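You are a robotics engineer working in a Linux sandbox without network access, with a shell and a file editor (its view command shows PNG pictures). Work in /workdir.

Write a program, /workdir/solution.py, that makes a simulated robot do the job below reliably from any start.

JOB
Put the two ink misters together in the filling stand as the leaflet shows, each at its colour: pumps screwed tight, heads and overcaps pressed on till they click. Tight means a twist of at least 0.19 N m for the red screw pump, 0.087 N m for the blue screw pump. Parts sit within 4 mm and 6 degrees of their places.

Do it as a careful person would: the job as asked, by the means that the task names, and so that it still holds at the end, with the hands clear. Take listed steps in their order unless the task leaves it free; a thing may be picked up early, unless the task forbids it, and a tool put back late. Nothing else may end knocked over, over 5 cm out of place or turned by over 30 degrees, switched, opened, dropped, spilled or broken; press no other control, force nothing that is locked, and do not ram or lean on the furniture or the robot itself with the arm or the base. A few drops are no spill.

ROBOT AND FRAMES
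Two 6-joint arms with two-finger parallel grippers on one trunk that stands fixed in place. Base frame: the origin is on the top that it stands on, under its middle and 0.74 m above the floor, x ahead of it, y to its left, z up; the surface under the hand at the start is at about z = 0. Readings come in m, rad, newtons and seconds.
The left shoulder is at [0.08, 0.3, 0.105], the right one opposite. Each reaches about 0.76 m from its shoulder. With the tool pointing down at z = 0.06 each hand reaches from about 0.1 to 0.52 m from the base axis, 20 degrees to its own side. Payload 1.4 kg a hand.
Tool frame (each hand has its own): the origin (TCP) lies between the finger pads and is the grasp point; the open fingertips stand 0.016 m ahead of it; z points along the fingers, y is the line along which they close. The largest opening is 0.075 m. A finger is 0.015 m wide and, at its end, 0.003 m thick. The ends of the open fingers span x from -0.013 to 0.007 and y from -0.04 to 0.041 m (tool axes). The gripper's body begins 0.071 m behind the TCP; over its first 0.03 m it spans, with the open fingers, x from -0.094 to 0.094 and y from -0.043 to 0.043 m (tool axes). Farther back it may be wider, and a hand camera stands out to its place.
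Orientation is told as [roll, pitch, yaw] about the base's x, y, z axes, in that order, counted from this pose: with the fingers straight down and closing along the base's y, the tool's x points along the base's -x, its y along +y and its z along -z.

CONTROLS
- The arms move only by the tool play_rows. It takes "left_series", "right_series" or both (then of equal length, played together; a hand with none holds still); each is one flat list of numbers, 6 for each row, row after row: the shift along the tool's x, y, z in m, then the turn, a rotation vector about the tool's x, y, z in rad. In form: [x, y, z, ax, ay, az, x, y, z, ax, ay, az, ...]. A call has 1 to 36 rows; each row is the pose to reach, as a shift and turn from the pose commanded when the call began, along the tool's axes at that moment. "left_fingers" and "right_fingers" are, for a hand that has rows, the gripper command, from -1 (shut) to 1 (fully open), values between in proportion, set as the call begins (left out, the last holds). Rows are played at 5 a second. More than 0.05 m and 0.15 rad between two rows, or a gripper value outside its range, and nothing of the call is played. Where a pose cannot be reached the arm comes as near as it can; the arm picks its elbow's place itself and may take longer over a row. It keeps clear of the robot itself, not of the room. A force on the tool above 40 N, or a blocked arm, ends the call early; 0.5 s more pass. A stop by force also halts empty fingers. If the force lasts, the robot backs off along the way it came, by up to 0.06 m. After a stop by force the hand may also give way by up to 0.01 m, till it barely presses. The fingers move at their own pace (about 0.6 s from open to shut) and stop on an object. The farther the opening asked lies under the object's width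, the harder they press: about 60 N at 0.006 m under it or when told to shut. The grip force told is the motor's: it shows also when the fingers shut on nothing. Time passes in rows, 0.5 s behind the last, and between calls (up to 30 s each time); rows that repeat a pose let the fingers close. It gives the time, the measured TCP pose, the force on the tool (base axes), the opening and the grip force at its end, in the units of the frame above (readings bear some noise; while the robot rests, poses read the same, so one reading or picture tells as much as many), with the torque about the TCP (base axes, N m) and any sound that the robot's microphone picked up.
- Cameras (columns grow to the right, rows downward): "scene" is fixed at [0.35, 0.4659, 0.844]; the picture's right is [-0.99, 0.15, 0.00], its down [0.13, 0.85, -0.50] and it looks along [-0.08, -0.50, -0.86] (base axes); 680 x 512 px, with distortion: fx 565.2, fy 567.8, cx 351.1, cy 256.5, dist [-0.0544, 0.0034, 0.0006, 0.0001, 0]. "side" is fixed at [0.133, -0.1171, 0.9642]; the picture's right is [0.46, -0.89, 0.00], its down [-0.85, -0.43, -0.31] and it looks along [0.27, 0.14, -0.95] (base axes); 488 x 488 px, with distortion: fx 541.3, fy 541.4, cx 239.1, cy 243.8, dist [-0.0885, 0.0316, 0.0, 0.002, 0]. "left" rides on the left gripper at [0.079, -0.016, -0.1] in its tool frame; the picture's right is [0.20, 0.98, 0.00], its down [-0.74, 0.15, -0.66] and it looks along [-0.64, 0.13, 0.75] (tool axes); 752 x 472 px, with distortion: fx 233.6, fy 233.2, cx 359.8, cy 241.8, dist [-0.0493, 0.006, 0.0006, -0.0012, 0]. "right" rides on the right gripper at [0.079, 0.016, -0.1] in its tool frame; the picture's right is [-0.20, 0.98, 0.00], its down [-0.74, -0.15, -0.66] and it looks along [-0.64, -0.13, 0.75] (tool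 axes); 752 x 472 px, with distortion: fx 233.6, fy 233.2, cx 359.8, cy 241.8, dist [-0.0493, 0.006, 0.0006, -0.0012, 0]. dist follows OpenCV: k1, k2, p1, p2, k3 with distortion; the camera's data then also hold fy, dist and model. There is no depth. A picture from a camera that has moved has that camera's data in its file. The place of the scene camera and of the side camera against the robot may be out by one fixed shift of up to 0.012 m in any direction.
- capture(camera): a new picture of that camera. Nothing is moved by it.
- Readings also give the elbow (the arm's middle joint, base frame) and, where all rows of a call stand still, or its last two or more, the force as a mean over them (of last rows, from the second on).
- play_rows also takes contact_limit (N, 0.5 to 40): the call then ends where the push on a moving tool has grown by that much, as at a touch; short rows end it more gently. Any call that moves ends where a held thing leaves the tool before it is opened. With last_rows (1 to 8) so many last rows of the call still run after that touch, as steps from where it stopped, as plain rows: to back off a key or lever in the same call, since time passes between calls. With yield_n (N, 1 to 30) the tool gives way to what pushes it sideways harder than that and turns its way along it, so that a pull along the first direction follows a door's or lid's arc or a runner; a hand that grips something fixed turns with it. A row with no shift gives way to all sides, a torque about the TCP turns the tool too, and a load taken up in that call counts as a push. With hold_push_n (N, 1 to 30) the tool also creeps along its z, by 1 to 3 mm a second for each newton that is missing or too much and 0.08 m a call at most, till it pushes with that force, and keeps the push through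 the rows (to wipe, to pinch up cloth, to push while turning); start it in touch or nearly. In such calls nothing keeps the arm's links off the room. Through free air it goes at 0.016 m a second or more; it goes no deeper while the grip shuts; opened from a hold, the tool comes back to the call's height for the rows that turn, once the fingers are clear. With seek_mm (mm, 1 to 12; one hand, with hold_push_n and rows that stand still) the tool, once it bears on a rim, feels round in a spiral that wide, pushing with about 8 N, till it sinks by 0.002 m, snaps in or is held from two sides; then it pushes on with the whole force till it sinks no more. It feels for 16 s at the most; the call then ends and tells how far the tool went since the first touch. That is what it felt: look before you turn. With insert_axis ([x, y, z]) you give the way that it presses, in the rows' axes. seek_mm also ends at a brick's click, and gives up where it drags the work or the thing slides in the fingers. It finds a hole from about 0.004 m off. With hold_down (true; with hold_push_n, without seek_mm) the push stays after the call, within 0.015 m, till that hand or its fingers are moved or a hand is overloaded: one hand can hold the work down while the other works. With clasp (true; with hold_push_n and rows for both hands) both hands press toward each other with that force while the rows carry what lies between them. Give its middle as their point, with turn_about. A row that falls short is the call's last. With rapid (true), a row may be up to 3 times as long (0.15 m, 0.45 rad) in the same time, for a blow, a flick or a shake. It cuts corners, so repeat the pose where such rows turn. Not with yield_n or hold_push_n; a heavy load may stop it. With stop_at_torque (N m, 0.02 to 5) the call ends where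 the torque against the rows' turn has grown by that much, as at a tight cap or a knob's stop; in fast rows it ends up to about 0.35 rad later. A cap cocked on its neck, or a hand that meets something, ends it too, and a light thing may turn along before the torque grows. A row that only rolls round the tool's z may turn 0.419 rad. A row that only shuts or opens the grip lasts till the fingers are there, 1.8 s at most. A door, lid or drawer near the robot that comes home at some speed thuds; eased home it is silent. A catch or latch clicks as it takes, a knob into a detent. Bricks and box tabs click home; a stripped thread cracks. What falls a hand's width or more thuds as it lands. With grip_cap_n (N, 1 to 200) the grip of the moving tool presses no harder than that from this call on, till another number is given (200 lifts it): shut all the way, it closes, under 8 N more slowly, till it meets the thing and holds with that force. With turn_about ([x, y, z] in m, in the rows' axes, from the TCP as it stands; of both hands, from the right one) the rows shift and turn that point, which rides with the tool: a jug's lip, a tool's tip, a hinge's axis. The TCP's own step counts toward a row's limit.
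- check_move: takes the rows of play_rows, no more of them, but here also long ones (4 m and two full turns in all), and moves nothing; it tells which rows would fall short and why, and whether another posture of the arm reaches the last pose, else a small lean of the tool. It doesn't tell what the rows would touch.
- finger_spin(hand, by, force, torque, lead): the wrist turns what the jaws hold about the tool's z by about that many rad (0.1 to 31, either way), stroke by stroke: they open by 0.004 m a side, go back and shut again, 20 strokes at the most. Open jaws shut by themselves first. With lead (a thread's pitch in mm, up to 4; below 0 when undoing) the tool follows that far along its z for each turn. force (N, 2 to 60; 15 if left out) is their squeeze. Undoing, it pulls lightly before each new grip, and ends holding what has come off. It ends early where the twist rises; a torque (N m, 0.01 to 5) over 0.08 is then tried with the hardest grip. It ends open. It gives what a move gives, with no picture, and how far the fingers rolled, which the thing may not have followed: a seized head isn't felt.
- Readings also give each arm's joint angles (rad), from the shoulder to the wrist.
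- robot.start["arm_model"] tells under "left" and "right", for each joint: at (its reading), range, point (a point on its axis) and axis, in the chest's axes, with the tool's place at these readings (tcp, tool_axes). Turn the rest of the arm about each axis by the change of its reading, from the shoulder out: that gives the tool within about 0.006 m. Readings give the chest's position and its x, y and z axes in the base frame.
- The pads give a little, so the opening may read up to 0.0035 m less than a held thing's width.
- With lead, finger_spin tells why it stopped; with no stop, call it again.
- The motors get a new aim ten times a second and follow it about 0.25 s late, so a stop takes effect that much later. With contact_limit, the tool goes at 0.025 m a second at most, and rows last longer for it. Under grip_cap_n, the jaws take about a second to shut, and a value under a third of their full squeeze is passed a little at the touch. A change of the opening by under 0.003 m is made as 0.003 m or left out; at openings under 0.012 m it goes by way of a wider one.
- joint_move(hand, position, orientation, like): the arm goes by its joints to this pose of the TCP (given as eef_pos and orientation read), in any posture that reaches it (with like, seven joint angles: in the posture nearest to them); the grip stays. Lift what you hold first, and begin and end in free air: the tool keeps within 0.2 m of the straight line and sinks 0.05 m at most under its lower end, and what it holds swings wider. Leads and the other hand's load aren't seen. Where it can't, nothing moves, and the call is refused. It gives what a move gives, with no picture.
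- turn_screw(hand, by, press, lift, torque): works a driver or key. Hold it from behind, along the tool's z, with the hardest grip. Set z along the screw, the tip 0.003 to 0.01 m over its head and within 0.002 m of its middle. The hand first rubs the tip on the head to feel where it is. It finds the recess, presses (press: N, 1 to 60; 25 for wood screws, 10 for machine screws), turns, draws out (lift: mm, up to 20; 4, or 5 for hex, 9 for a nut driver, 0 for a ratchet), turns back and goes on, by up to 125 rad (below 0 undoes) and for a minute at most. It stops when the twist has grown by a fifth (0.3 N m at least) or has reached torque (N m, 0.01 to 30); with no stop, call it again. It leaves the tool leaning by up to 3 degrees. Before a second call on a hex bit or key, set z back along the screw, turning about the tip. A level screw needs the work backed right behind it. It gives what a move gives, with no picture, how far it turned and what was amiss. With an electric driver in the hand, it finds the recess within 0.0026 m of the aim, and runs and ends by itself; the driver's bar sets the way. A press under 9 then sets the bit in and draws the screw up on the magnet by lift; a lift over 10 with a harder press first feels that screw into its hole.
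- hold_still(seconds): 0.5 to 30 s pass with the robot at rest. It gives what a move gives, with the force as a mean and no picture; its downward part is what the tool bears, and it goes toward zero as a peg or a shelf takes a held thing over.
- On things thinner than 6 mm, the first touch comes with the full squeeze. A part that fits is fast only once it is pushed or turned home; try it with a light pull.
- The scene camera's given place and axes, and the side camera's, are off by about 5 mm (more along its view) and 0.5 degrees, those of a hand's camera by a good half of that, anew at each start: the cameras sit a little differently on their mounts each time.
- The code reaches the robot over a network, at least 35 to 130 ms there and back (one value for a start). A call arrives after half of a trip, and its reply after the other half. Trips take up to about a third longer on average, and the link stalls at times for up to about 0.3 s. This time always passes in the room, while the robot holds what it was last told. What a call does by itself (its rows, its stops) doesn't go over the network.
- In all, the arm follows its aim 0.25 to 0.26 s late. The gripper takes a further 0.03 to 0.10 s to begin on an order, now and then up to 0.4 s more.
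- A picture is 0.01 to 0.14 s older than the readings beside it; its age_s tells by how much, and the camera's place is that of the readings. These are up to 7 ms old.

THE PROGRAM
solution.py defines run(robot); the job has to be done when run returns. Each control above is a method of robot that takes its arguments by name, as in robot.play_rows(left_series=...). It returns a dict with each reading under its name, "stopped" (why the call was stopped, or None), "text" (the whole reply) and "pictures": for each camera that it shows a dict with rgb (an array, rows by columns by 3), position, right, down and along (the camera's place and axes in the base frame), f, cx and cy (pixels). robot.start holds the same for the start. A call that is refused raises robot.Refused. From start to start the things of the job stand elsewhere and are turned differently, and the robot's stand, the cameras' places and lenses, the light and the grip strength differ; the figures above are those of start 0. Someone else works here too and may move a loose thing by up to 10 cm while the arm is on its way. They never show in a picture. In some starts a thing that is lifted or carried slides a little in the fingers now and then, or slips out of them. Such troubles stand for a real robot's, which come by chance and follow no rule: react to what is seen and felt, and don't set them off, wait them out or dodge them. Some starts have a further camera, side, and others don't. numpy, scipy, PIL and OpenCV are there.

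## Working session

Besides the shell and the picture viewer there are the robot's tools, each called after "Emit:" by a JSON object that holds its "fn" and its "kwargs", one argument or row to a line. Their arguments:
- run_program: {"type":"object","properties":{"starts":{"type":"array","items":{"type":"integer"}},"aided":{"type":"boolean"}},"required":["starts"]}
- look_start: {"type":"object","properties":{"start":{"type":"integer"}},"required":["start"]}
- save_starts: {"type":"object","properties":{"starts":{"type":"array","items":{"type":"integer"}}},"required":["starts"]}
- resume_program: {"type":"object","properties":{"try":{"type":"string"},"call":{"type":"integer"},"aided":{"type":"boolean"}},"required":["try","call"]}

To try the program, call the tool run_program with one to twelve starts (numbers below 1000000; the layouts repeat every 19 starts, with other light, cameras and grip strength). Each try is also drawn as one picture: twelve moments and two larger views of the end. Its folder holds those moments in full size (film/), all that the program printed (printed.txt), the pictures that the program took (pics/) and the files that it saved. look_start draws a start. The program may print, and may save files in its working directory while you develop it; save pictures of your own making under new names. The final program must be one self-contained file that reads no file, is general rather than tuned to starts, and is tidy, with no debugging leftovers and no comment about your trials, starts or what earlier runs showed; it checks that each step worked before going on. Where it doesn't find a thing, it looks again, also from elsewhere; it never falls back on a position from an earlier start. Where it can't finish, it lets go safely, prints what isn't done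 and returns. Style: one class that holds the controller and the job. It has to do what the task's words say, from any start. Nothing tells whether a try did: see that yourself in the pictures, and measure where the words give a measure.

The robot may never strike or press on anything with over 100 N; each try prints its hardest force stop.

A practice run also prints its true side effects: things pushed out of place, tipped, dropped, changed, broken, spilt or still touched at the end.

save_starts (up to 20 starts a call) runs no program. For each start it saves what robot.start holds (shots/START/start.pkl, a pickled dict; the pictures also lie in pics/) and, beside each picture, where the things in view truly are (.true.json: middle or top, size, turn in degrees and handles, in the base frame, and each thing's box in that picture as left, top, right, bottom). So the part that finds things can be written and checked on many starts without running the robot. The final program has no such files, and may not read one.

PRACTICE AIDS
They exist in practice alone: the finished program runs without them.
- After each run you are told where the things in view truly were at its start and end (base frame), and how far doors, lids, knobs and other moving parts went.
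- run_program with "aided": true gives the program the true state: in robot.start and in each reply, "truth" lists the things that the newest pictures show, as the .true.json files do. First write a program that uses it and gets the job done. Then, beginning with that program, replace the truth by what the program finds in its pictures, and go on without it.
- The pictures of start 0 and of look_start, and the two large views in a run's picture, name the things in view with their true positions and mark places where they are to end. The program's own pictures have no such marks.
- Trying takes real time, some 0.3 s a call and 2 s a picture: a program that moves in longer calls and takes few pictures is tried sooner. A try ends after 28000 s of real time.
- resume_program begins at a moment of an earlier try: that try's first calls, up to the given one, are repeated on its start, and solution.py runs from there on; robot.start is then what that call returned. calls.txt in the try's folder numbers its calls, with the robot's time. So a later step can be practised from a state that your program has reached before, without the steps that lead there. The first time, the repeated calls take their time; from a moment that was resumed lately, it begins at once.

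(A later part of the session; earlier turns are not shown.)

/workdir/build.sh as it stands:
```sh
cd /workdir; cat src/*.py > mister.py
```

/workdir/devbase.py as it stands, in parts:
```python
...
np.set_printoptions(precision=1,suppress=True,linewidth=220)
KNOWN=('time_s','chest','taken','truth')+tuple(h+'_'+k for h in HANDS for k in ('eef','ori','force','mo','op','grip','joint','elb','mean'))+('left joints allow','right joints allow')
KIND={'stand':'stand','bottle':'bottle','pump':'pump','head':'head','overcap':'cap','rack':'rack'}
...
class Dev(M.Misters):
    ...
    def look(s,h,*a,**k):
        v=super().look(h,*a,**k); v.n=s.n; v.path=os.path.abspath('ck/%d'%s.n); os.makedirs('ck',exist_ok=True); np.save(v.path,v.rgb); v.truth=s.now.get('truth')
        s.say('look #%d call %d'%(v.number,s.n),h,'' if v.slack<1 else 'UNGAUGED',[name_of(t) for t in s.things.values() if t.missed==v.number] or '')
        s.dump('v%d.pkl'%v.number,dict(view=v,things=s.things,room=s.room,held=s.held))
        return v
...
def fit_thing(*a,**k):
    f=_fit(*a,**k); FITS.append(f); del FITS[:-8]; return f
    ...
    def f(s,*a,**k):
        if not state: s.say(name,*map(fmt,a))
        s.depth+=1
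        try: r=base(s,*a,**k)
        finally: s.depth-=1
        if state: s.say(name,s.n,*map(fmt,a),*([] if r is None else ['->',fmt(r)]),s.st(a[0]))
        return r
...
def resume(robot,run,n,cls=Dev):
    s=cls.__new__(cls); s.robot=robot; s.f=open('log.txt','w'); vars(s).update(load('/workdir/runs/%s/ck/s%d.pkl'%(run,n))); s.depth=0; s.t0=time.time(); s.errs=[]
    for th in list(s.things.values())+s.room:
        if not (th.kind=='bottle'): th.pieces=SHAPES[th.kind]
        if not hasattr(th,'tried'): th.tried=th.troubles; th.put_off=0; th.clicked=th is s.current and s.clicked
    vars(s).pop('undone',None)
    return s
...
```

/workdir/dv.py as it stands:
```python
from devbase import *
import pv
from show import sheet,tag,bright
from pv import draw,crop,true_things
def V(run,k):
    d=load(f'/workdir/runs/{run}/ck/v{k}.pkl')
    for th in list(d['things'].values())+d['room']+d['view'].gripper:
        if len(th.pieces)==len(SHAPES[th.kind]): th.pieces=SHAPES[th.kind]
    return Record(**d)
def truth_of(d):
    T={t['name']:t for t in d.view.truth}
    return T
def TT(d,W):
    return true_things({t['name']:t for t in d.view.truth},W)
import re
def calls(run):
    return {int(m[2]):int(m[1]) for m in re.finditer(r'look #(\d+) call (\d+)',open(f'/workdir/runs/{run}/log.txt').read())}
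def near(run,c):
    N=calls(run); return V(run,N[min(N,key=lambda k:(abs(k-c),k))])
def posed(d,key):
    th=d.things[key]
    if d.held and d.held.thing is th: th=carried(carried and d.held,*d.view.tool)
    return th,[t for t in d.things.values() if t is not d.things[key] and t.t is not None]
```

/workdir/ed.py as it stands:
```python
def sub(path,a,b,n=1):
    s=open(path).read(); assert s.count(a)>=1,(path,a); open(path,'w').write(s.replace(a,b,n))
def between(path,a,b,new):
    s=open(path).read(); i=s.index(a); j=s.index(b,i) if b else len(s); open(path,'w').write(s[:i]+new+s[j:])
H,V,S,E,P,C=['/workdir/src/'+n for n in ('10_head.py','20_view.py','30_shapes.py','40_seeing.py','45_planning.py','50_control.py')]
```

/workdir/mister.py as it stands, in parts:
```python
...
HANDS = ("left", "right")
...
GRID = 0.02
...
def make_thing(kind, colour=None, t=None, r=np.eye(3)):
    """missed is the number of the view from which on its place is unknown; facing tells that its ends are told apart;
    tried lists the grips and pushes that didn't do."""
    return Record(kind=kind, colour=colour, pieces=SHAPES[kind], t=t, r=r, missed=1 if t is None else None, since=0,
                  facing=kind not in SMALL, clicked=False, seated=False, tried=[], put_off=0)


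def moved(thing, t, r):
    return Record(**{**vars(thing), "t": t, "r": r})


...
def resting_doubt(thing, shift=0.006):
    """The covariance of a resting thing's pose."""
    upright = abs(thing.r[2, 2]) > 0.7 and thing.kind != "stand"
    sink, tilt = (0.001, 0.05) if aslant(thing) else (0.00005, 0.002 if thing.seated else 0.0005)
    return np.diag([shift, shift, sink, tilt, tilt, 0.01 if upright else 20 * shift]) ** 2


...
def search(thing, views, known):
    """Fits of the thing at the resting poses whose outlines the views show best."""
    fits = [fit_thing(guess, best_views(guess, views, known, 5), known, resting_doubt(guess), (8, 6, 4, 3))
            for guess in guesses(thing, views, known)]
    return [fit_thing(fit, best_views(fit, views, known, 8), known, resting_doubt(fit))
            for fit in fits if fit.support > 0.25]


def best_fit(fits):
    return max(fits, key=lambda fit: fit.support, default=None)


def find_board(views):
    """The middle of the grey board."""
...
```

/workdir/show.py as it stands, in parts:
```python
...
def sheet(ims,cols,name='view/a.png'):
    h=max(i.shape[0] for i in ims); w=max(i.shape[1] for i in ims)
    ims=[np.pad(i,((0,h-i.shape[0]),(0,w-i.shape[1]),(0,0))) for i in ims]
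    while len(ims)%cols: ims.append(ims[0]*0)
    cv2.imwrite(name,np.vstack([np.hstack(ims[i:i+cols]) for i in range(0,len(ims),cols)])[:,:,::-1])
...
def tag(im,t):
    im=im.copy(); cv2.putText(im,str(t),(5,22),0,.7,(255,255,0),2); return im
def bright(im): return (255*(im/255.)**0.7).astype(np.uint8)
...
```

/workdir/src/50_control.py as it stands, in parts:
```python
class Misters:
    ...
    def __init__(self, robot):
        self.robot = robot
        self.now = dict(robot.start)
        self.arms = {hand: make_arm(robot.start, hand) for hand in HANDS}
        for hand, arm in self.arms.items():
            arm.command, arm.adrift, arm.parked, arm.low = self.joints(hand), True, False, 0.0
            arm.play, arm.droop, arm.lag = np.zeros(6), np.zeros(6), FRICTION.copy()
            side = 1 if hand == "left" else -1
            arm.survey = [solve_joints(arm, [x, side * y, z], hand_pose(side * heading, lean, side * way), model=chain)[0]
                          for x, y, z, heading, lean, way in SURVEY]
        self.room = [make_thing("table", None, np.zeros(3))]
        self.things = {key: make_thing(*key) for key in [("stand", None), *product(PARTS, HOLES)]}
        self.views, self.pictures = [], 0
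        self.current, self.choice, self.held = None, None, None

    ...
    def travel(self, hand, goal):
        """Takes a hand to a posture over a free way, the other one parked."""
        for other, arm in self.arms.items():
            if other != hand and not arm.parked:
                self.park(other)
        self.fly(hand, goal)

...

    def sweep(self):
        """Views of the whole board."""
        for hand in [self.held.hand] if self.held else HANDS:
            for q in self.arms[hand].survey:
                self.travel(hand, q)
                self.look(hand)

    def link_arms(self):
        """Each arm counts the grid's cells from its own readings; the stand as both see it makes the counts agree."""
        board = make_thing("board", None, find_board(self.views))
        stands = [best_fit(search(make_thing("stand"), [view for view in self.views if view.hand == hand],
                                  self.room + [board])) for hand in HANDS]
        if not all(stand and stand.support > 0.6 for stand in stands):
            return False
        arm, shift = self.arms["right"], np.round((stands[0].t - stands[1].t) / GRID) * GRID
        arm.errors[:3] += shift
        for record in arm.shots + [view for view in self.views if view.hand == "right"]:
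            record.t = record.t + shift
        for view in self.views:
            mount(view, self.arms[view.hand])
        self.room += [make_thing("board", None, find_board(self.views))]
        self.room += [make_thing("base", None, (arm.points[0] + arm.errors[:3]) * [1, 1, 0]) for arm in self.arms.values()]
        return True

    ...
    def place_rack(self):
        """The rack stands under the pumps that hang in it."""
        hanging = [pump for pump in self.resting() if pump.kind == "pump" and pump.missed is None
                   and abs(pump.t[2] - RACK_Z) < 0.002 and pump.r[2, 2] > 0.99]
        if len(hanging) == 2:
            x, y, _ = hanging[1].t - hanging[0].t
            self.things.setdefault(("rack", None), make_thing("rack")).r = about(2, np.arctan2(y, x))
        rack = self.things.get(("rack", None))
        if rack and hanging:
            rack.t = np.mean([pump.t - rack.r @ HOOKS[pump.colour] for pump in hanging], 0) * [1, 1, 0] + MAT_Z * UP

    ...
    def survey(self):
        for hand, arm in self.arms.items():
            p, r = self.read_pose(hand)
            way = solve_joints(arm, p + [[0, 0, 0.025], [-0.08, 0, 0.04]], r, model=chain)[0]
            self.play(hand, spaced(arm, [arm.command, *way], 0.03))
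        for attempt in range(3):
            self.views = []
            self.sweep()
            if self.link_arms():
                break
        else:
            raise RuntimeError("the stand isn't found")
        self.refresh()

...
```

Emit:
{"fn": "run_program", "kwargs": {
  "starts": [27,28,29,30,31,32,33,34,35,36,37],
  "aided": true
}}

```text
start 27: the program ran to its end; ended at 145 s after 106 calls; force stops 0; side effects: none; picture: runs/050_start27/film.png
truly, at the start (base frame, m): filling stand middle [0.378, 0.035, 0.023], turned 136.0 degrees; red spray bottle middle [0.27, -0.188, 0.051], turned 120.0 degrees; blue spray bottle middle [0.389, 0.215, 0.051], turned -108.0 degrees; red screw pump middle [0.411, -0.263, 0.066], turned -89.0 degrees; red spray head middle [0.317, -0.119, 0.015], turned -94.0 degrees; red overcap middle [0.326, 0.211, 0.024], turned -90.0 degrees; blue screw pump middle [0.414, -0.196, 0.066], turned -90.0 degrees; blue spray head middle [0.355, 0.156, 0.015], turned -60.0 degrees; blue overcap middle [0.463, -0.085, 0.02], turned 86.0 degrees; pump rack middle [0.414, -0.229, 0.045], turned -90.0 degrees; mister project board middle [0.345, 0.011, 0.004], turned -90.0 degrees; mister leaflet middle [0.625, 0.0, 0.133], turned -90.0 degrees
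truly, at the end (base frame, m): filling stand middle [0.378, 0.035, 0.023], turned 136.0 degrees; red spray bottle middle [0.27, -0.188, 0.051], turned 120.0 degrees; blue spray bottle middle [0.389, 0.215, 0.051], turned -108.0 degrees; red screw pump middle [0.411, -0.263, 0.066], turned -89.0 degrees; red spray head middle [0.317, -0.119, 0.015], turned -94.0 degrees; red overcap middle [0.326, 0.211, 0.024], turned -90.0 degrees; blue screw pump middle [0.414, -0.196, 0.066], turned -90.0 degrees; blue spray head middle [0.355, 0.156, 0.015], turned -60.0 degrees; blue overcap middle [0.463, -0.085, 0.02], turned 86.0 degrees; pump rack middle [0.414, -0.229, 0.045], turned -90.0 degrees; mister project board middle [0.345, 0.011, 0.004], turned -90.0 degrees
/workdir/mister.py", line 708, in search
    for guess in guesses(thing, views, known)]
                 ~~~~~~~^^^^^^^^^^^^^^^^^^^^^
  File "/workdir/mister.py", line 661, in guesses
    for tilt, height, turns in RESTS[thing.kind]:
                               ~~~~~^^^^^^^^^^^^
KeyError: 'rack'

calls 106 t 145

start 28: the program ran to its end; ended at 51 s after 38 calls; force stops 0; side effects: none; picture: runs/050_start28/film.png
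truly, at the start (base frame, m): filling stand middle [0.313, 0.097, 0.023], turned -91.0 degrees; red spray bottle middle [0.391, 0.104, 0.051], turned 129.0 degrees; blue spray bottle middle [0.307, 0.303, 0.051], turned -154.0 degrees; red screw pump middle [0.407, -0.179, 0.066], turned -91.0 degrees; red spray head middle [0.363, -0.009, 0.015], turned 111.0 degrees; red overcap middle [0.37, 0.279, 0.021], turned 38.0 degrees; blue screw pump middle [0.408, -0.113, 0.066], turned -91.0 degrees; blue spray head middle [0.378, 0.162, 0.015], turned 37.0 degrees; blue overcap middle [0.439, 0.02, 0.021], turned 102.0 degrees; pump rack middle [0.408, -0.146, 0.045], turned -91.0 degrees; mister project board middle [0.343, 0.096, 0.004], turned -91.0 degrees; mister leaflet middle [0.625, 0.1, 0.133], turned -90.0 degrees; folded teal t-shirt middle [0.326, -0.704, 0.01], turned -91.0 degrees; folded teal t-shirt middle [0.321, -0.709, 0.03], turned -89.0 degrees
truly, at the end (base frame, m): filling stand middle [0.313, 0.097, 0.023], turned -91.0 degrees; red spray bottle middle [0.391, 0.104, 0.051], turned 129.0 degrees; blue spray bottle middle [0.307, 0.303, 0.051], turned -154.0 degrees; red screw pump middle [0.407, -0.179, 0.066], turned -91.0 degrees; red spray head middle [0.363, -0.009, 0.015], turned 111.0 degrees; red overcap middle [0.37, 0.279, 0.021], turned 38.0 degrees; blue screw pump middle [0.408, -0.113, 0.066], turned -91.0 degrees; blue spray head middle [0.378, 0.162, 0.015], turned 37.0 degrees; blue overcap middle [0.439, 0.02, 0.021], turned 102.0 degrees; pump rack middle [0.408, -0.146, 0.045], turned -91.0 degrees; mister project board middle [0.343, 0.096, 0.004], turned -91.0 degrees; folded teal t-shirt middle [0.321, -0.709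, 0.03], turned -89.0 degrees; folded teal t-shirt middle [0.326, -0.704, 0.01], turned -91.0 degrees; mister leaflet middle [0.625, 0.1, 0.133], turned -90.0 degrees
/workdir/mister.py", line 708, in search
    for guess in guesses(thing, views, known)]
                 ~~~~~~~^^^^^^^^^^^^^^^^^^^^^
  File "/workdir/mister.py", line 661, in guesses
    for tilt, height, turns in RESTS[thing.kind]:
                               ~~~~~^^^^^^^^^^^^
KeyError: 'rack'

calls 38 t 51

start 29: the program ran to its end; ended at 50 s after 38 calls; force stops 0; side effects: none; picture: runs/050_start29/film.png
truly, at the start (base frame, m): filling stand middle [0.284, 0.056, 0.023], turned 180.0 degrees; red spray bottle middle [0.463, 0.097, 0.051], turned -146.0 degrees; blue spray bottle middle [0.353, 0.249, 0.051], turned -33.0 degrees; red screw pump middle [0.425, -0.173, 0.066], turned -90.0 degrees; red spray head middle [0.337, -0.016, 0.015], turned -5.0 degrees; red overcap middle [0.381, 0.304, 0.021], turned -34.0 degrees; blue screw pump middle [0.425, -0.107, 0.066], turned -90.0 degrees; blue spray head middle [0.284, 0.234, 0.015], turned -177.0 degrees; blue overcap middle [0.406, 0.041, 0.021], turned 153.0 degrees; pump rack middle [0.425, -0.14, 0.045], turned -90.0 degrees; mister project board middle [0.355, 0.1, 0.004], turned -90.0 degrees; mister leaflet middle [0.625, 0.1, 0.133], turned -90.0 degrees; folded teal t-shirt middle [0.326, -0.704, 0.01], turned -91.0 degrees; folded teal t-shirt middle [0.321, -0.709, 0.03], turned -89.0 degrees
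truly, at the end (base frame, m): filling stand middle [0.284, 0.056, 0.023], turned 180.0 degrees; red spray bottle middle [0.463, 0.097, 0.051], turned -146.0 degrees; blue spray bottle middle [0.353, 0.249, 0.051], turned -33.0 degrees; red screw pump middle [0.425, -0.173, 0.066], turned -90.0 degrees; red spray head middle [0.337, -0.016, 0.015], turned -5.0 degrees; red overcap middle [0.381, 0.304, 0.021], turned -34.0 degrees; blue screw pump middle [0.425, -0.107, 0.066], turned -90.0 degrees; blue spray head middle [0.284, 0.234, 0.015], turned -177.0 degrees; blue overcap middle [0.406, 0.041, 0.021], turned 153.0 degrees; pump rack middle [0.425, -0.14, 0.045], turned -90.0 degrees; mister project board middle [0.355, 0.1, 0.004], turned -90.0 degrees; folded teal t-shirt middle [0.321, -0.709, 0.03], turned -89.0 degrees; folded teal t-shirt middle [0.326, -0.704, 0.01], turned -91.0 degrees; mister leaflet middle [0.625, 0.1, 0.133], turned -90.0 degrees
/workdir/mister.py", line 708, in search
    for guess in guesses(thing, views, known)]
                 ~~~~~~~^^^^^^^^^^^^^^^^^^^^^
  File "/workdir/mister.py", line 661, in guesses
    for tilt, height, turns in RESTS[thing.kind]:
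                               ~~~~~^^^^^^^^^^^^
KeyError: 'rack'

calls 38 t 50

start 30: the program ran to its end; ended at 127 s after 77 calls; force stops 0; side effects: none; picture: runs/050_start30/film.png
truly, at the start (base frame, m): filling stand middle [0.267, -0.051, 0.023], turned -91.0 degrees; red spray bottle middle [0.418, -0.02, 0.051], turned -4.0 degrees; blue spray bottle middle [0.395, 0.1, 0.051], turned -74.0 degrees; red screw pump middle [0.363, -0.325, 0.066], turned -91.0 degrees; red spray head middle [0.263, -0.236, 0.015], turned 25.0 degrees; red overcap middle [0.312, 0.134, 0.021], turned -29.0 degrees; blue screw pump middle [0.364, -0.259, 0.066], turned -91.0 degrees; blue spray head middle [0.317, -0.022, 0.015], turned -88.0 degrees; blue overcap middle [0.357, -0.097, 0.021], turned -59.0 degrees; pump rack middle [0.364, -0.292, 0.045], turned -91.0 degrees; mister project board middle [0.297, -0.051, 0.004], turned -91.0 degrees; mister leaflet middle [0.581, -0.05, 0.133], turned -89.0 degrees
truly, at the end (base frame, m): filling stand middle [0.267, -0.051, 0.023], turned -91.0 degrees; red spray bottle middle [0.418, -0.02, 0.051], turned -4.0 degrees; blue spray bottle middle [0.395, 0.1, 0.051], turned -74.0 degrees; red screw pump middle [0.363, -0.325, 0.066], turned -91.0 degrees; red spray head middle [0.263, -0.236, 0.015], turned 25.0 degrees; red overcap middle [0.312, 0.134, 0.021], turned -29.0 degrees; blue screw pump middle [0.364, -0.259, 0.066], turned -91.0 degrees; blue spray head middle [0.317, -0.022, 0.015], turned -88.0 degrees; blue overcap middle [0.357, -0.097, 0.021], turned -59.0 degrees; mister project board middle [0.297, -0.051, 0.004], turned -91.0 degrees; pump rack middle [0.364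, -0.292, 0.045], turned -91.0 degrees; mister leaflet middle [0.581, -0.05, 0.133], turned -89.0 degrees
/workdir/mister.py", line 708, in search
    for guess in guesses(thing, views, known)]
                 ~~~~~~~^^^^^^^^^^^^^^^^^^^^^
  File "/workdir/mister.py", line 661, in guesses
    for tilt, height, turns in RESTS[thing.kind]:
                               ~~~~~^^^^^^^^^^^^
KeyError: 'rack'

calls 77 t 127

start 31: the program ran to its end; ended at 49 s after 38 calls; force stops 0; side effects: none; picture: runs/050_start31/film.png
truly, at the start (base frame, m): filling stand middle [0.294, 0.094, 0.023], turned -20.0 degrees; red spray bottle middle [0.439, 0.13, 0.051], turned -59.0 degrees; blue spray bottle middle [0.415, 0.356, 0.051], turned 101.0 degrees; red screw pump middle [0.425, -0.123, 0.066], turned -90.0 degrees; red spray head middle [0.346, -0.001, 0.015], turned -10.0 degrees; red overcap middle [0.348, 0.306, 0.021], turned -67.0 degrees; blue screw pump middle [0.425, -0.057, 0.066], turned -90.0 degrees; blue spray head middle [0.345, 0.201, 0.015], turned -63.0 degrees; blue overcap middle [0.432, 0.016, 0.021], turned 178.0 degrees; mister project board middle [0.355, 0.15, 0.004], turned -90.0 degrees; pump rack middle [0.425, -0.09, 0.045], turned -90.0 degrees; mister leaflet middle [0.625, 0.15, 0.133], turned -90.0 degrees; folded teal t-shirt middle [0.326, -0.654, 0.01], turned -91.0 degrees; folded teal t-shirt middle [0.321, -0.659, 0.03], turned -89.0 degrees
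truly, at the end (base frame, m): filling stand middle [0.294, 0.094, 0.023], turned -20.0 degrees; red spray bottle middle [0.439, 0.13, 0.051], turned -59.0 degrees; blue spray bottle middle [0.415, 0.356, 0.051], turned 101.0 degrees; red screw pump middle [0.425, -0.123, 0.066], turned -90.0 degrees; red spray head middle [0.346, -0.001, 0.015], turned -10.0 degrees; red overcap middle [0.348, 0.306, 0.021], turned -67.0 degrees; blue screw pump middle [0.425, -0.057, 0.066], turned -90.0 degrees; blue spray head middle [0.345, 0.201, 0.015], turned -63.0 degrees; blue overcap middle [0.432, 0.016, 0.021], turned 178.0 degrees; mister project board middle [0.355, 0.15, 0.004], turned -90.0 degrees; pump rack middle [0.425, -0.09, 0.045], turned -90.0 degrees; folded teal t-shirt middle [0.321, -0.659, 0.03], turned -89.0 degrees; folded teal t-shirt middle [0.326, -0.654, 0.01], turned -91.0 degrees; mister leaflet middle [0.625, 0.15, 0.133], turned -90.0 degrees
/workdir/mister.py", line 708, in search
    for guess in guesses(thing, views, known)]
                 ~~~~~~~^^^^^^^^^^^^^^^^^^^^^
  File "/workdir/mister.py", line 661, in guesses
    for tilt, height, turns in RESTS[thing.kind]:
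                               ~~~~~^^^^^^^^^^^^
KeyError: 'rack'

calls 38 t 49

start 32: the program ran to its end; ended at 48 s after 38 calls; force stops 0; side effects: none; picture: runs/050_start32/film.png
truly, at the start (base frame, m): filling stand middle [0.325, 0.0, 0.023], turned -90.0 degrees; red spray bottle middle [0.411, 0.027, 0.051], turned 167.0 degrees; blue spray bottle middle [0.411, 0.187, 0.051], turned 114.0 degrees; red screw pump middle [0.425, -0.273, 0.066], turned -90.0 degrees; red spray head middle [0.362, -0.131, 0.015], turned -5.0 degrees; red overcap middle [0.331, 0.185, 0.021], turned -92.0 degrees; blue screw pump middle [0.425, -0.207, 0.066], turned -90.0 degrees; blue spray head middle [0.29, 0.14, 0.015], turned 35.0 degrees; blue overcap middle [0.379, -0.051, 0.021], turned -85.0 degrees; pump rack middle [0.425, -0.24, 0.045], turned -90.0 degrees; mister project board middle [0.355, 0.0, 0.004], turned -90.0 degrees; mister leaflet middle [0.632, 0.06, 0.133], turned -90.0 degrees
truly, at the end (base frame, m): filling stand middle [0.325, 0.0, 0.023], turned -90.0 degrees; red spray bottle middle [0.411, 0.027, 0.051], turned 167.0 degrees; blue spray bottle middle [0.411, 0.187, 0.051], turned 114.0 degrees; red screw pump middle [0.425, -0.273, 0.066], turned -90.0 degrees; red spray head middle [0.362, -0.131, 0.015], turned -5.0 degrees; red overcap middle [0.331, 0.185, 0.021], turned -92.0 degrees; blue screw pump middle [0.425, -0.207, 0.066], turned -90.0 degrees; blue spray head middle [0.29, 0.14, 0.015], turned 35.0 degrees; blue overcap middle [0.379, -0.051, 0.021], turned -85.0 degrees; pump rack middle [0.425, -0.24, 0.045], turned -90.0 degrees; mister project board middle [0.355, 0.0, 0.004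], turned -90.0 degrees
/workdir/mister.py", line 708, in search
    for guess in guesses(thing, views, known)]
                 ~~~~~~~^^^^^^^^^^^^^^^^^^^^^
  File "/workdir/mister.py", line 661, in guesses
    for tilt, height, turns in RESTS[thing.kind]:
                               ~~~~~^^^^^^^^^^^^
KeyError: 'rack'

calls 38 t 48

start 33: the program ran to its end; ended at 134 s after 77 calls; force stops 0; side effects: none; picture: runs/050_start33/film.png
truly, at the start (base frame, m): filling stand middle [0.242, 0.02, 0.023], turned 88.0 degrees; red spray bottle middle [0.243, 0.262, 0.051], turned 116.0 degrees; blue spray bottle middle [0.423, 0.203, 0.051], turned 156.0 degrees; red screw pump middle [0.375, -0.223, 0.066], turned -90.0 degrees; red spray head middle [0.244, -0.128, 0.015], turned 93.0 degrees; red overcap middle [0.304, 0.265, 0.021], turned -5.0 degrees; blue screw pump middle [0.375, -0.157, 0.066], turned -90.0 degrees; blue spray head middle [0.309, 0.207, 0.015], turned -62.0 degrees; blue overcap middle [0.392, -0.076, 0.021], turned -6.0 degrees; pump rack middle [0.375, -0.19, 0.045], turned -90.0 degrees; mister project board middle [0.305, 0.05, 0.004], turned -90.0 degrees; mister leaflet middle [0.575, 0.05, 0.133], turned -90.0 degrees
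truly, at the end (base frame, m): filling stand middle [0.242, 0.02, 0.023], turned 88.0 degrees; red spray bottle middle [0.243, 0.262, 0.051], turned 116.0 degrees; blue spray bottle middle [0.423, 0.203, 0.051], turned 156.0 degrees; red screw pump middle [0.375, -0.223, 0.066], turned -90.0 degrees; red spray head middle [0.244, -0.128, 0.015], turned 93.0 degrees; red overcap middle [0.304, 0.265, 0.021], turned -5.0 degrees; blue screw pump middle [0.375, -0.157, 0.066], turned -90.0 degrees; blue spray head middle [0.309, 0.207, 0.015], turned -62.0 degrees; blue overcap middle [0.392, -0.076, 0.021], turned -6.0 degrees; mister project board middle [0.305, 0.05, 0.004], turned -90.0 degrees; pump rack middle [0.375, -0.19, 0.045], turned -90.0 degrees; mister leaflet middle [0.575, 0.05, 0.133], turned -90.0 degrees; folded teal t-shirt middle [0.271, -0.759, 0.03], turned -89.0 degrees; folded teal t-shirt middle [0.276, -0.754, 0.01], turned -91.0 degrees
/workdir/mister.py", line 708, in search
    for guess in guesses(thing, views, known)]
                 ~~~~~~~^^^^^^^^^^^^^^^^^^^^^
  File "/workdir/mister.py", line 661, in guesses
    for tilt, height, turns in RESTS[thing.kind]:
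                               ~~~~~^^^^^^^^^^^^
KeyError: 'rack'

calls 77 t 134

start 34: the program ran to its end; ended at 50 s after 38 calls; force stops 0; side effects: none; picture: runs/050_start34/film.png
truly, at the start (base frame, m): filling stand middle [0.325, 0.0, 0.023], turned -90.0 degrees; red spray bottle middle [0.455, -0.01, 0.051], turned -104.0 degrees; blue spray bottle middle [0.378, 0.177, 0.051], turned 146.0 degrees; red screw pump middle [0.425, -0.273, 0.066], turned -90.0 degrees; red spray head middle [0.344, -0.14, 0.015], turned 100.0 degrees; red overcap middle [0.335, 0.2, 0.024], turned -90.0 degrees; blue screw pump middle [0.425, -0.207, 0.066], turned -90.0 degrees; blue spray head middle [0.304, 0.107, 0.015], turned -134.0 degrees; blue overcap middle [0.467, -0.074, 0.021], turned 84.0 degrees; pump rack middle [0.425, -0.24, 0.045], turned -90.0 degrees; mister project board middle [0.355, 0.0, 0.004], turned -90.0 degrees; mister leaflet middle [0.625, 0.0, 0.133], turned -90.0 degrees
truly, at the end (base frame, m): filling stand middle [0.325, 0.0, 0.023], turned -90.0 degrees; red spray bottle middle [0.455, -0.01, 0.051], turned -104.0 degrees; blue spray bottle middle [0.378, 0.177, 0.051], turned 146.0 degrees; red screw pump middle [0.425, -0.273, 0.066], turned -90.0 degrees; red spray head middle [0.344, -0.14, 0.015], turned 100.0 degrees; red overcap middle [0.335, 0.2, 0.024], turned -90.0 degrees; blue screw pump middle [0.425, -0.207, 0.066], turned -90.0 degrees; blue spray head middle [0.304, 0.107, 0.015], turned -134.0 degrees; blue overcap middle [0.467, -0.074, 0.021], turned 84.0 degrees; pump rack middle [0.425, -0.24, 0.045], turned -90.0 degrees; mister project board middle [0.355, 0.0,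 0.004], turned -90.0 degrees
/workdir/mister.py", line 708, in search
    for guess in guesses(thing, views, known)]
                 ~~~~~~~^^^^^^^^^^^^^^^^^^^^^
  File "/workdir/mister.py", line 661, in guesses
    for tilt, height, turns in RESTS[thing.kind]:
                               ~~~~~^^^^^^^^^^^^
KeyError: 'rack'

calls 38 t 50

start 35: the program ran to its end; ended at 51 s after 38 calls; force stops 0; side effects: none; picture: runs/050_start35/film.png
truly, at the start (base frame, m): filling stand middle [0.236, 0.049, 0.023], turned -27.0 degrees; red spray bottle middle [0.297, 0.267, 0.051], turned 71.0 degrees; blue spray bottle middle [0.369, 0.194, 0.051], turned -146.0 degrees; red screw pump middle [0.361, -0.188, 0.066], turned -90.0 degrees; red spray head middle [0.232, -0.091, 0.015], turned 46.0 degrees; red overcap middle [0.27, 0.284, 0.024], turned -90.0 degrees; blue screw pump middle [0.361, -0.122, 0.066], turned -90.0 degrees; blue spray head middle [0.293, 0.221, 0.015], turned -98.0 degrees; blue overcap middle [0.377, 0.029, 0.021], turned 132.0 degrees; pump rack middle [0.361, -0.155, 0.045], turned -90.0 degrees; mister leaflet middle [0.581, 0.108, 0.133], turned -89.0 degrees; mister project board middle [0.291, 0.084, 0.004], turned -90.0 degrees; folded teal t-shirt middle [0.276, -0.704, 0.01], turned -91.0 degrees; folded teal t-shirt middle [0.271, -0.709, 0.03], turned -89.0 degrees
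truly, at the end (base frame, m): filling stand middle [0.236, 0.049, 0.023], turned -27.0 degrees; red spray bottle middle [0.297, 0.267, 0.051], turned 71.0 degrees; blue spray bottle middle [0.369, 0.194, 0.051], turned -146.0 degrees; red screw pump middle [0.361, -0.188, 0.066], turned -90.0 degrees; red spray head middle [0.232, -0.091, 0.015], turned 46.0 degrees; red overcap middle [0.27, 0.284, 0.024], turned -90.0 degrees; blue screw pump middle [0.361, -0.122, 0.066], turned -90.0 degrees; blue spray head middle [0.293, 0.221, 0.015], turned -98.0 degrees; blue overcap middle [0.377, 0.029, 0.021], turned 132.0 degrees; pump rack middle [0.361, -0.155, 0.045], turned -90.0 degrees; mister project board middle [0.291, 0.084, 0.004], turned -90.0 degrees; folded teal t-shirt middle [0.271, -0.709, 0.03], turned -89.0 degrees; folded teal t-shirt middle [0.276, -0.704, 0.01], turned -91.0 degrees; mister leaflet middle [0.581, 0.108, 0.133], turned -89.0 degrees
/workdir/mister.py", line 708, in search
    for guess in guesses(thing, views, known)]
                 ~~~~~~~^^^^^^^^^^^^^^^^^^^^^
  File "/workdir/mister.py", line 661, in guesses
    for tilt, height, turns in RESTS[thing.kind]:
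                               ~~~~~^^^^^^^^^^^^
KeyError: 'rack'

calls 38 t 51

start 36: the program ran to its end; ended at 51 s after 38 calls; force stops 0; side effects: none; picture: runs/050_start36/film.png
truly, at the start (base frame, m): filling stand middle [0.255, 0.089, 0.023], turned 176.0 degrees; red spray bottle middle [0.423, 0.078, 0.051], turned 14.0 degrees; blue spray bottle middle [0.383, 0.02, 0.051], turned -166.0 degrees; red screw pump middle [0.375, -0.223, 0.066], turned -90.0 degrees; red spray head middle [0.268, -0.124, 0.015], turned 155.0 degrees; red overcap middle [0.327, 0.215, 0.021], turned 149.0 degrees; blue screw pump middle [0.375, -0.157, 0.066], turned -90.0 degrees; blue spray head middle [0.275, 0.18, 0.015], turned -90.0 degrees; blue overcap middle [0.353, -0.086, 0.021], turned -178.0 degrees; pump rack middle [0.375, -0.19, 0.045], turned -90.0 degrees; mister project board middle [0.305, 0.05, 0.004], turned -90.0 degrees; mister leaflet middle [0.575, 0.05, 0.133], turned -90.0 degrees
truly, at the end (base frame, m): filling stand middle [0.255, 0.089, 0.023], turned 176.0 degrees; red spray bottle middle [0.423, 0.078, 0.051], turned 14.0 degrees; blue spray bottle middle [0.383, 0.02, 0.051], turned -166.0 degrees; red screw pump middle [0.375, -0.223, 0.066], turned -90.0 degrees; red spray head middle [0.268, -0.124, 0.015], turned 155.0 degrees; red overcap middle [0.327, 0.215, 0.021], turned 149.0 degrees; blue screw pump middle [0.375, -0.157, 0.066], turned -90.0 degrees; blue spray head middle [0.275, 0.18, 0.015], turned -90.0 degrees; blue overcap middle [0.353, -0.086, 0.021], turned -178.0 degrees; pump rack middle [0.375, -0.19, 0.045], turned -90.0 degrees; mister project board middle [0.305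, 0.05, 0.004], turned -90.0 degrees; folded teal t-shirt middle [0.271, -0.759, 0.03], turned -89.0 degrees; folded teal t-shirt middle [0.276, -0.754, 0.01], turned -91.0 degrees; mister leaflet middle [0.575, 0.05, 0.133], turned -90.0 degrees
/workdir/mister.py", line 708, in search
    for guess in guesses(thing, views, known)]
                 ~~~~~~~^^^^^^^^^^^^^^^^^^^^^
  File "/workdir/mister.py", line 661, in guesses
    for tilt, height, turns in RESTS[thing.kind]:
                               ~~~~~^^^^^^^^^^^^
KeyError: 'rack'

calls 38 t 51

start 37: the program ran to its end; ended at 50 s after 38 calls; force stops 0; side effects: none; picture: runs/050_start37/film.png
truly, at the start (base frame, m): filling stand middle [0.325, 0.05, 0.023], turned -90.0 degrees; red spray bottle middle [0.391, 0.275, 0.051], turned -30.0 degrees; blue spray bottle middle [0.392, 0.031, 0.051], turned -172.0 degrees; red screw pump middle [0.425, -0.223, 0.066], turned -90.0 degrees; red spray head middle [0.348, -0.069, 0.015], turned -94.0 degrees; red overcap middle [0.344, 0.205, 0.021], turned -153.0 degrees; blue screw pump middle [0.425, -0.157, 0.066], turned -90.0 degrees; blue spray head middle [0.33, 0.16, 0.015], turned 116.0 degrees; blue overcap middle [0.394, -0.022, 0.021], turned 43.0 degrees; pump rack middle [0.425, -0.19, 0.045], turned -90.0 degrees; mister project board middle [0.355, 0.05, 0.004], turned -90.0 degrees; mister leaflet middle [0.625, 0.05, 0.133], turned -90.0 degrees
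truly, at the end (base frame, m): filling stand middle [0.325, 0.05, 0.023], turned -90.0 degrees; red spray bottle middle [0.391, 0.275, 0.051], turned -30.0 degrees; blue spray bottle middle [0.392, 0.031, 0.051], turned -172.0 degrees; red screw pump middle [0.425, -0.223, 0.066], turned -90.0 degrees; red spray head middle [0.348, -0.069, 0.015], turned -94.0 degrees; red overcap middle [0.344, 0.205, 0.021], turned -153.0 degrees; blue screw pump middle [0.425, -0.157, 0.066], turned -90.0 degrees; blue spray head middle [0.33, 0.16, 0.015], turned 116.0 degrees; blue overcap middle [0.394, -0.022, 0.021], turned 43.0 degrees; pump rack middle [0.425, -0.19, 0.045], turned -90.0 degrees; mister project board middle [0.355, 0.05, 0.004], turned -90.0 degrees; folded teal t-shirt middle [0.321, -0.759, 0.03], turned -89.0 degrees; folded teal t-shirt middle [0.326, -0.754, 0.01], turned -91.0 degrees
/workdir/mister.py", line 708, in search
    for guess in guesses(thing, views, known)]
                 ~~~~~~~^^^^^^^^^^^^^^^^^^^^^
  File "/workdir/mister.py", line 661, in guesses
    for tilt, height, turns in RESTS[thing.kind]:
                               ~~~~~^^^^^^^^^^^^
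KeyError: 'rack'

calls 38 t 50
```

```bash
cd /workdir && cat > /tmp/e4.py <<'E'
from ed import *
sub(C,'make_thing("rack")).r','make_thing("rack", None, np.zeros(3))).r')
E
sh py /tmp/e4.py && sh build.sh; for s in 27 30 33; do echo $s; grep -v "^ *fly\|look #" runs/050_start$s/log.txt | cut -c1-120 | head -32; done
```

```text
27
DROPS {('cap', 'blue'): ('carry', 0.27676279817934424), ('head', 'blue'): ('lift', 0.3289643104510879), ('pump', 'red'):
sweep
sweep
sweep
found stand [383.2  24.2   8. ] t0.0 TRUE [383.2  24.2   8. ] t0 y136
found red bottle [ 275.9 -199.1    8. ] t0.0 TRUE [ 275.2 -198.8    8. ] t0 y120
found blue bottle [392.9 204.2   8. ] t0.0 TRUE [394.2 204.2   8. ] t0 y-108
found red pump [ 418.2 -273.5   82. ] t0.0 TRUE [ 416.2 -273.8   82.5] t0 y-89
found blue pump [ 420.1 -206.9   82. ] t0.0 TRUE [ 419.2 -206.8   82.5] t0 y-90
found red head [ 323.2 -130.     8. ] t0.0 TRUE [ 322.2 -129.8    8.5] t0 y-94
found blue head [359.1 144.9   8. ] t0.0 TRUE [360.2 145.2   8.5] t0 y-60
found red cap [330.1 200.1   8. ] t0.0 TRUE [331.2 200.2   8.5] t0 y-90
found blue cap [483.  -96.3  21. ] t90.0 TRUE [ 467.2 -111.3   20. ] t90 y86
== CK 106 t=145 real 192 red bottle
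Traceback (most recent call last):
  File "/workdir/devbase.py", line 112, in go
    try: s.work()
         ~~~~~~^^
  File "/workdir/mister.py", line 1729, in work
    self.assemble()
    ~~~~~~~~~~~~~^^
  File "/workdir/mister.py", line 1692, in assemble
    self.advance()
    ~~~~~~~~~~~~^^
  File "/workdir/devbase.py", line 64, in advance
    try: super().advance()
         ~~~~~~~~~~~~~~~^^
  File "/workdir/mister.py", line 1662, in advance
    self.refresh()
    ~~~~~~~~~~~~^^
  File "/workdir/mister.py", line 1247, in refresh
    self.find(thing)
30
DROPS {('head', 'red'): ('carry', 0.6882721785034857), ('cap', 'blue'): ('lift', 0.9792357678081786), ('bottle', 'red'):
sweep
found stand [280.1 -39.9   8. ] t0.0 TRUE [280.1 -39.9   8. ] t0 y-91
found red bottle [430.3  -6.6   8. ] t0.0 TRUE [431.1  -8.9   8. ] t0 y-4
found blue bottle [404.8 113.    8. ] t0.0 TRUE [408.1 111.1   8. ] t0 y-74
found red pump [ 380.5 -313.2   82. ] t0.0 TRUE [ 376.1 -313.9   82.5] t0 y-91
found blue pump [ 380. -247.   82.] t0.0 TRUE [ 377.1 -247.9   82.5] t0 y-91
found red head [ 278.2 -224.8    8. ] t0.0 TRUE [ 276.1 -224.9    8.5] t0 y25
sweep
look_at [328.9  -9.2  15. ]
look_at [328.8  -9.6  15. ]
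found blue head [329.3  -9.5   8. ] t0.0 TRUE [330.1 -10.9   8.5] t0 y-88
found red cap [308.6 153.2  21. ] t90.0 TRUE [311.5 152.7  21. ] t90 y-29
found blue cap [378.2 -96.8  21. ] t90.0 TRUE [362.1 -72.6  21. ] t90 y-59
== CK 77 t=127 real 240 red bottle
Traceback (most recent call last):
  File "/workdir/devbase.py", line 112, in go
    try: s.work()
         ~~~~~~^^
  File "/workdir/mister.py", line 1729, in work
    self.assemble()
    ~~~~~~~~~~~~~^^
  File "/workdir/mister.py", line 1692, in assemble
    self.advance()
    ~~~~~~~~~~~~^^
  File "/workdir/devbase.py", line 64, in advance
    try: super().advance()
         ~~~~~~~~~~~~~~~^^
  File "/workdir/mister.py", line 1662, in advance
    self.refresh()
    ~~~~~~~~~~~~^^
  File "/workdir/mister.py", line 1247, in refresh
33
DROPS {('pump', 'red'): ('carry', 0.5310703947147277), ('head', 'blue'): ('carry', 0.9179456708924812), ('bottle', 'blue
[1 play_rows] None ['head pan, tilt: [0.168, 0.812]']
[2 play_rows] None ['head pan, tilt: [0.168, 0.812]']
sweep
  [3 joint_move] None ['head pan, tilt: [0.168, 0.812]']
  [4 play_rows] None ['head pan, tilt: [0.168, 0.812]']
  [5 joint_move] None ['head pan, tilt: [0.168, 0.812]']
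  [6 play_rows] None ['head pan, tilt: [0.168, 0.812]']
  [8 play_rows] None ['head pan, tilt: [0.168, 0.812]']
  [10 play_rows] None ['head pan, tilt: [0.168, 0.812]']
  [12 play_rows] None ['head pan, tilt: [0.168, 0.812]']
  [14 play_rows] None ['head pan, tilt: [0.168, 0.812]']
  [16 play_rows] None ['head pan, tilt: [0.168, 0.812]']
  [18 play_rows] None ['head pan, tilt: [0.168, 0.812]']
  [20 play_rows] None ['head pan, tilt: [0.168, 0.812]']
  [22 play_rows] None ['head pan, tilt: [0.168, 0.812]']
  [23 play_rows] None ['head pan, tilt: [0.168, 0.812]']
  [25 play_rows] None ['head pan, tilt: [0.168, 0.812]']
  [27 play_rows] None ['head pan, tilt: [0.168, 0.812]']
  [29 play_rows] None ['head pan, tilt: [0.168, 0.812]']
  [31 play_rows] None ['head pan, tilt: [0.168, 0.812]']
  [33 play_rows] None ['head pan, tilt: [0.168, 0.812]']
  [35 play_rows] None ['head pan, tilt: [0.168, 0.812]']
  [37 play_rows] None ['head pan, tilt: [0.168, 0.812]']
found stand [247.3  10.1   8. ] t0.0 TRUE [247.3  10.1   8. ] t0 y88
found red bottle [248.  252.3   8. ] t0.0 TRUE [248.3 252.1   8. ] t0 y116
found blue bottle [427.9 193.2   8. ] t0.0 TRUE [428.3 193.1   8. ] t0 y156
found red pump [ 380.5 -232.8   82. ] t0.0 TRUE [ 380.3 -232.9   82.5] t0 y-90
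found blue pump [ 380.  -166.7   82. ] t0.0 TRUE [ 380.3 -166.9   82.5] t0 y-90
found red head [ 249.1 -137.8    8. ] t0.0 TRUE [ 249.3 -137.9    8.5] t0 y93
found blue head [314.2 196.8   8. ] t0.0 TRUE [314.3 197.1   8.5] t0 y-62
found red cap [324.1 254.3  21. ] t90.0 TRUE [293.9 256.4  21. ] t90 y-5
```

```bash
cd /workdir && grep -c UNGAUGED runs/050_start27/log.txt; grep "look #" runs/050_start27/log.txt | grep UNG; cat > /tmp/a.py <<'E'
from dv import *
run='050_start27'
for k0 in (0,16,32):
    D=[V(run,k) for k in range(k0+1,k0+17)]; views=[d.view for d in D]
    board=make_thing('board',None,find_board(views)); print('board',board.t*1000)
    for h in HANDS:
        vs=[v for v in views if v.hand==h]
        fits=sorted(search(make_thing('stand'),vs,D[0].room[:1]+[board]),key=lambda f:-f.support)
        print(h,[(f.t*1000,round(np.degrees(np.arctan2(f.r[1,0],f.r[0,0]))),round(f.support,2),f.sightings) for f in fits[:3]])
    if k0==0: sheet([tag(cv2.resize(bright(v.rgb),None,fx=.5,fy=.5),v.number) for v in views],4)
E
sh py /tmp/a.py
```

```text
0
board [348.  14.   0.]
left [(array([383.21,  24.08,   8.  ]), 136, np.float64(0.94), 8), (array([383.2 ,  24.08,   8.  ]), 136, np.float64(0.94), 8), (array([383.21,  24.08,   8.  ]), 136, np.float64(0.94), 8)]
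right []
board [348.  14.   0.]
left [(array([383.18,  24.16,   8.  ]), 136, np.float64(0.93), 8), (array([383.18,  24.16,   8.  ]), 136, np.float64(0.93), 8), (array([383.18,  24.16,   8.  ]), 136, np.float64(0.93), 8)]
right [(array([ 568.11, -103.03,    8.  ]), -92, np.float64(0.26), 8)]
board [348.  18.   0.]
left [(array([383.18,  24.13,   8.  ]), 136, np.float64(0.93), 8), (array([383.19,  24.13,   8.  ]), 136, np.float64(0.93), 8), (array([383.18,  24.12,   8.  ]), 136, np.float64(0.93), 8)]
right [(array([363.33,  44.08,   8.  ]), 136, np.float64(0.89), 8), (array([ 567.92, -102.87,    8.  ]), -91, np.float64(0.27), 8)]
```

View /workdir/view/a.png

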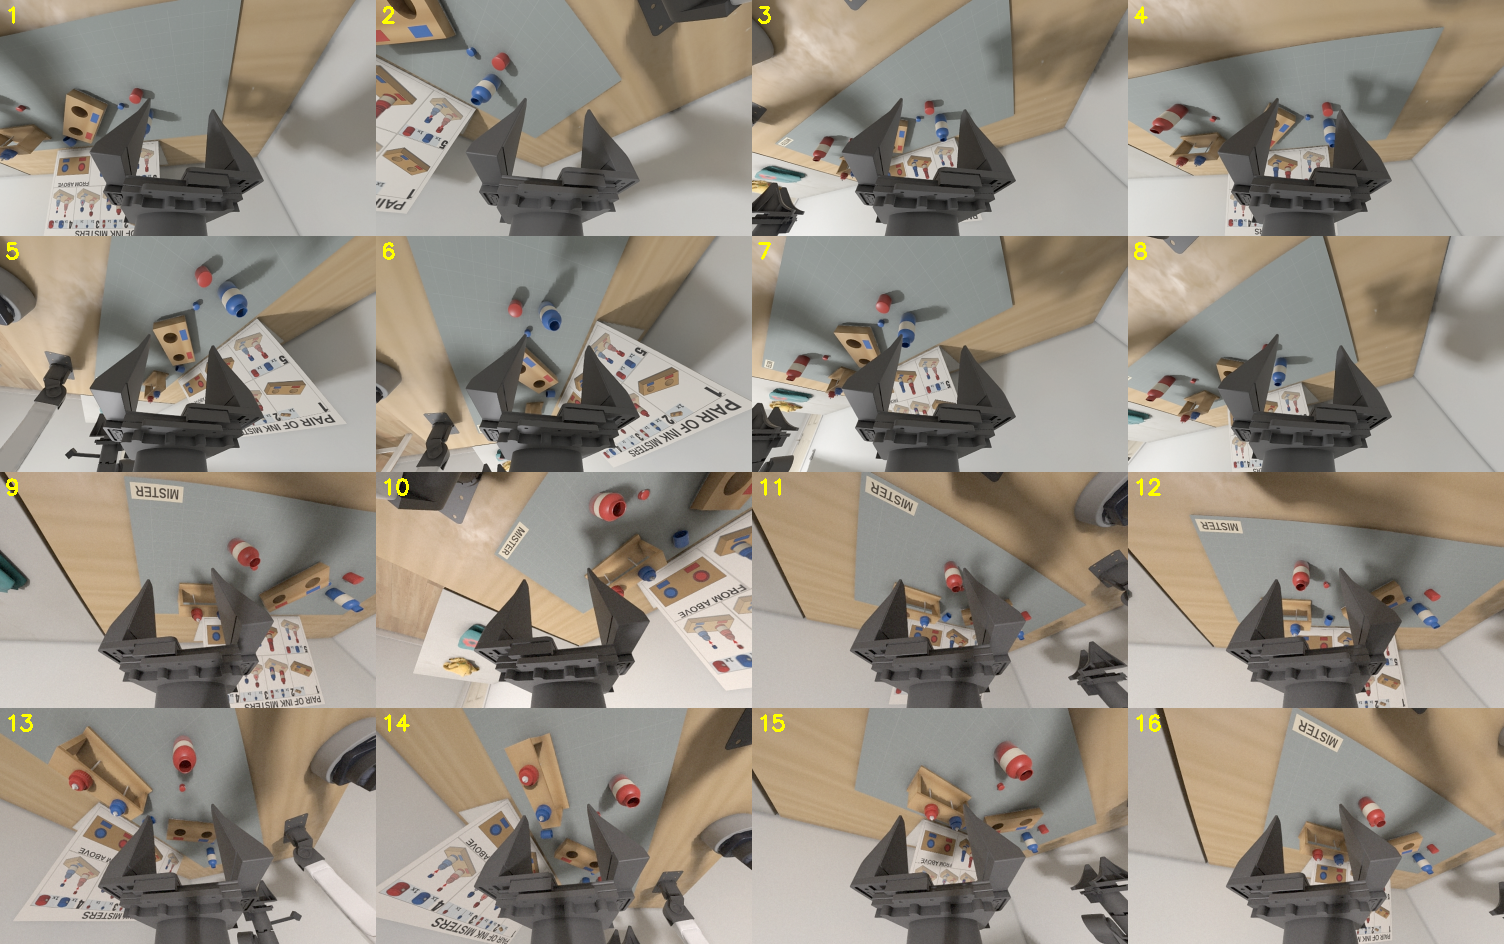

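```bash
cd /workdir && cat > /tmp/e5.py <<'E'
from ed import *
between(C,'    def sweep(self):','        arm, shift = self.arms["right"]','''    def sweep(self):
        """Views of the whole board, with the cameras turned differently from one time to the next."""
        roll, self.sweeps = np.eye(6)[5] * (0, 0.5, -0.5, 0.25, -0.25)[self.sweeps % 5], self.sweeps + 1
        for hand in [self.held.hand] if self.held else HANDS:
            arm = self.arms[hand]
            for q in arm.survey:
                self.travel(hand, np.clip(q + roll, arm.limits[:, 0] + 0.02, arm.limits[:, 1] - 0.02))
                self.look(hand)

    def link_arms(self):
        """Each arm counts the grid's cells from its own readings; the stand as both see it makes the counts agree."""
        known = self.room + [make_thing("board", None, find_board(self.views))]
        sides = [[view for view in self.views if view.hand == hand] for hand in HANDS]
        stand = best_fit(fit for views in sides for fit in search(make_thing("stand"), views, known))
        if not stand:
            return False
        shifted = [moved(stand, stand.t + GRID * np.array([i, j, 0]), stand.r) for i, j in product(range(-3, 4), repeat=2)]
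        stands = [best_fit(fit_thing(guess, views, known, resting_doubt(guess, 0.002), (3, 2)) for guess in shifted)
                  for views in sides]
        if min(stand.support for stand in stands) < 0.6:
            return False
''')
sub(C,'self.views, self.pictures = [], 0','self.views, self.pictures, self.sweeps = [], 0, 0')
sub(C,'for attempt in range(3):\n            self.views = []','for _ in range(5):\n            self.views = []')
sub('/workdir/devbase.py',"vars(s).pop('undone',None)","vars(s).pop('undone',None); vars(s).setdefault('sweeps',1)")
sub('/workdir/devbase.py',"'truth')+tuple","'truth','head pan')+tuple")
E
sh py /tmp/e5.py && sh build.sh; cat > /tmp/a.py <<'E'
from dv import *
import glob,time
for run in sorted(glob.glob('runs/050*')):
    run=run[5:]
    D=[V(run,k) for k in range(1,17)]; views=[d.view for d in D]; t0=time.time()
    known=D[0].room[:1]+[make_thing('board',None,find_board(views))]
    sides=[[v for v in views if v.hand==h] for h in HANDS]
    stand=best_fit(f for vs in sides for f in search(make_thing('stand'),vs,known)); t1=time.time()
    sh=[moved(stand,stand.t+GRID*np.array([i,j,0]),stand.r) for i,j in product(range(-3,4),repeat=2)]
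    out=[]
    for vs in sides:
        F=sorted((fit_thing(g,vs,known,resting_doubt(g,0.002),(3,2)) for g in sh),key=lambda f:-f.support)
        out.append('%s %.2f %.2f'%((F[0].t-stand.t)*1000,F[0].support,F[1].support))
    print(run,out,'%.1f %.1f'%(t1-t0,time.time()-t1))
E
sh py /tmp/a.py
```

```text
050_start27 ['[ 0. -0.  0.] 0.94 0.32', '[-19.87  20.51   0.  ] 0.88 0.51'] 2.5 2.4
050_start28 ['[19.76 -0.11  0.01] 0.90 0.39', '[-0.   -0.01  0.  ] 0.91 0.44'] 2.4 2.3
050_start29 ['[0.01 0.   0.01] 0.90 0.42', '[0.18 0.27 0.  ] 0.89 0.48'] 2.6 2.5
050_start30 ['[20.03 -0.02 -0.  ] 0.89 0.34', '[0.   0.   0.01] 0.93 0.36'] 2.6 2.4
050_start31 ['[-0.13 -0.47  0.  ] 0.91 0.35', '[ 0.01  0.01 -0.  ] 0.93 0.52'] 2.8 2.6
050_start32 ['[ 0.   -0.08 -0.  ] 0.89 0.40', '[ 0.  0. -0.] 0.94 0.41'] 2.3 2.5
050_start33 ['[ 0.03 -0.17 -0.  ] 0.90 0.34', '[-0.01 -0.03 -0.  ] 0.90 0.35'] 2.4 2.5
050_start34 ['[-0.14 -0.05 -0.  ] 0.89 0.40', '[-0.  0.  0.] 0.91 0.41'] 2.5 2.5
050_start35 ['[-0.04 -0.24  0.01] 0.88 0.24', '[ 0.01  0.01 -0.  ] 0.91 0.50'] 2.9 2.6
050_start36 ['[-0.   -0.01  0.  ] 0.93 0.44', '[-19.97   0.17  -0.  ] 0.90 0.49'] 3.0 2.5
050_start37 ['[ 0.01 -0.01 -0.  ] 0.92 0.42', '[-19.86   0.24   0.  ] 0.90 0.43'] 2.3 2.4
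```

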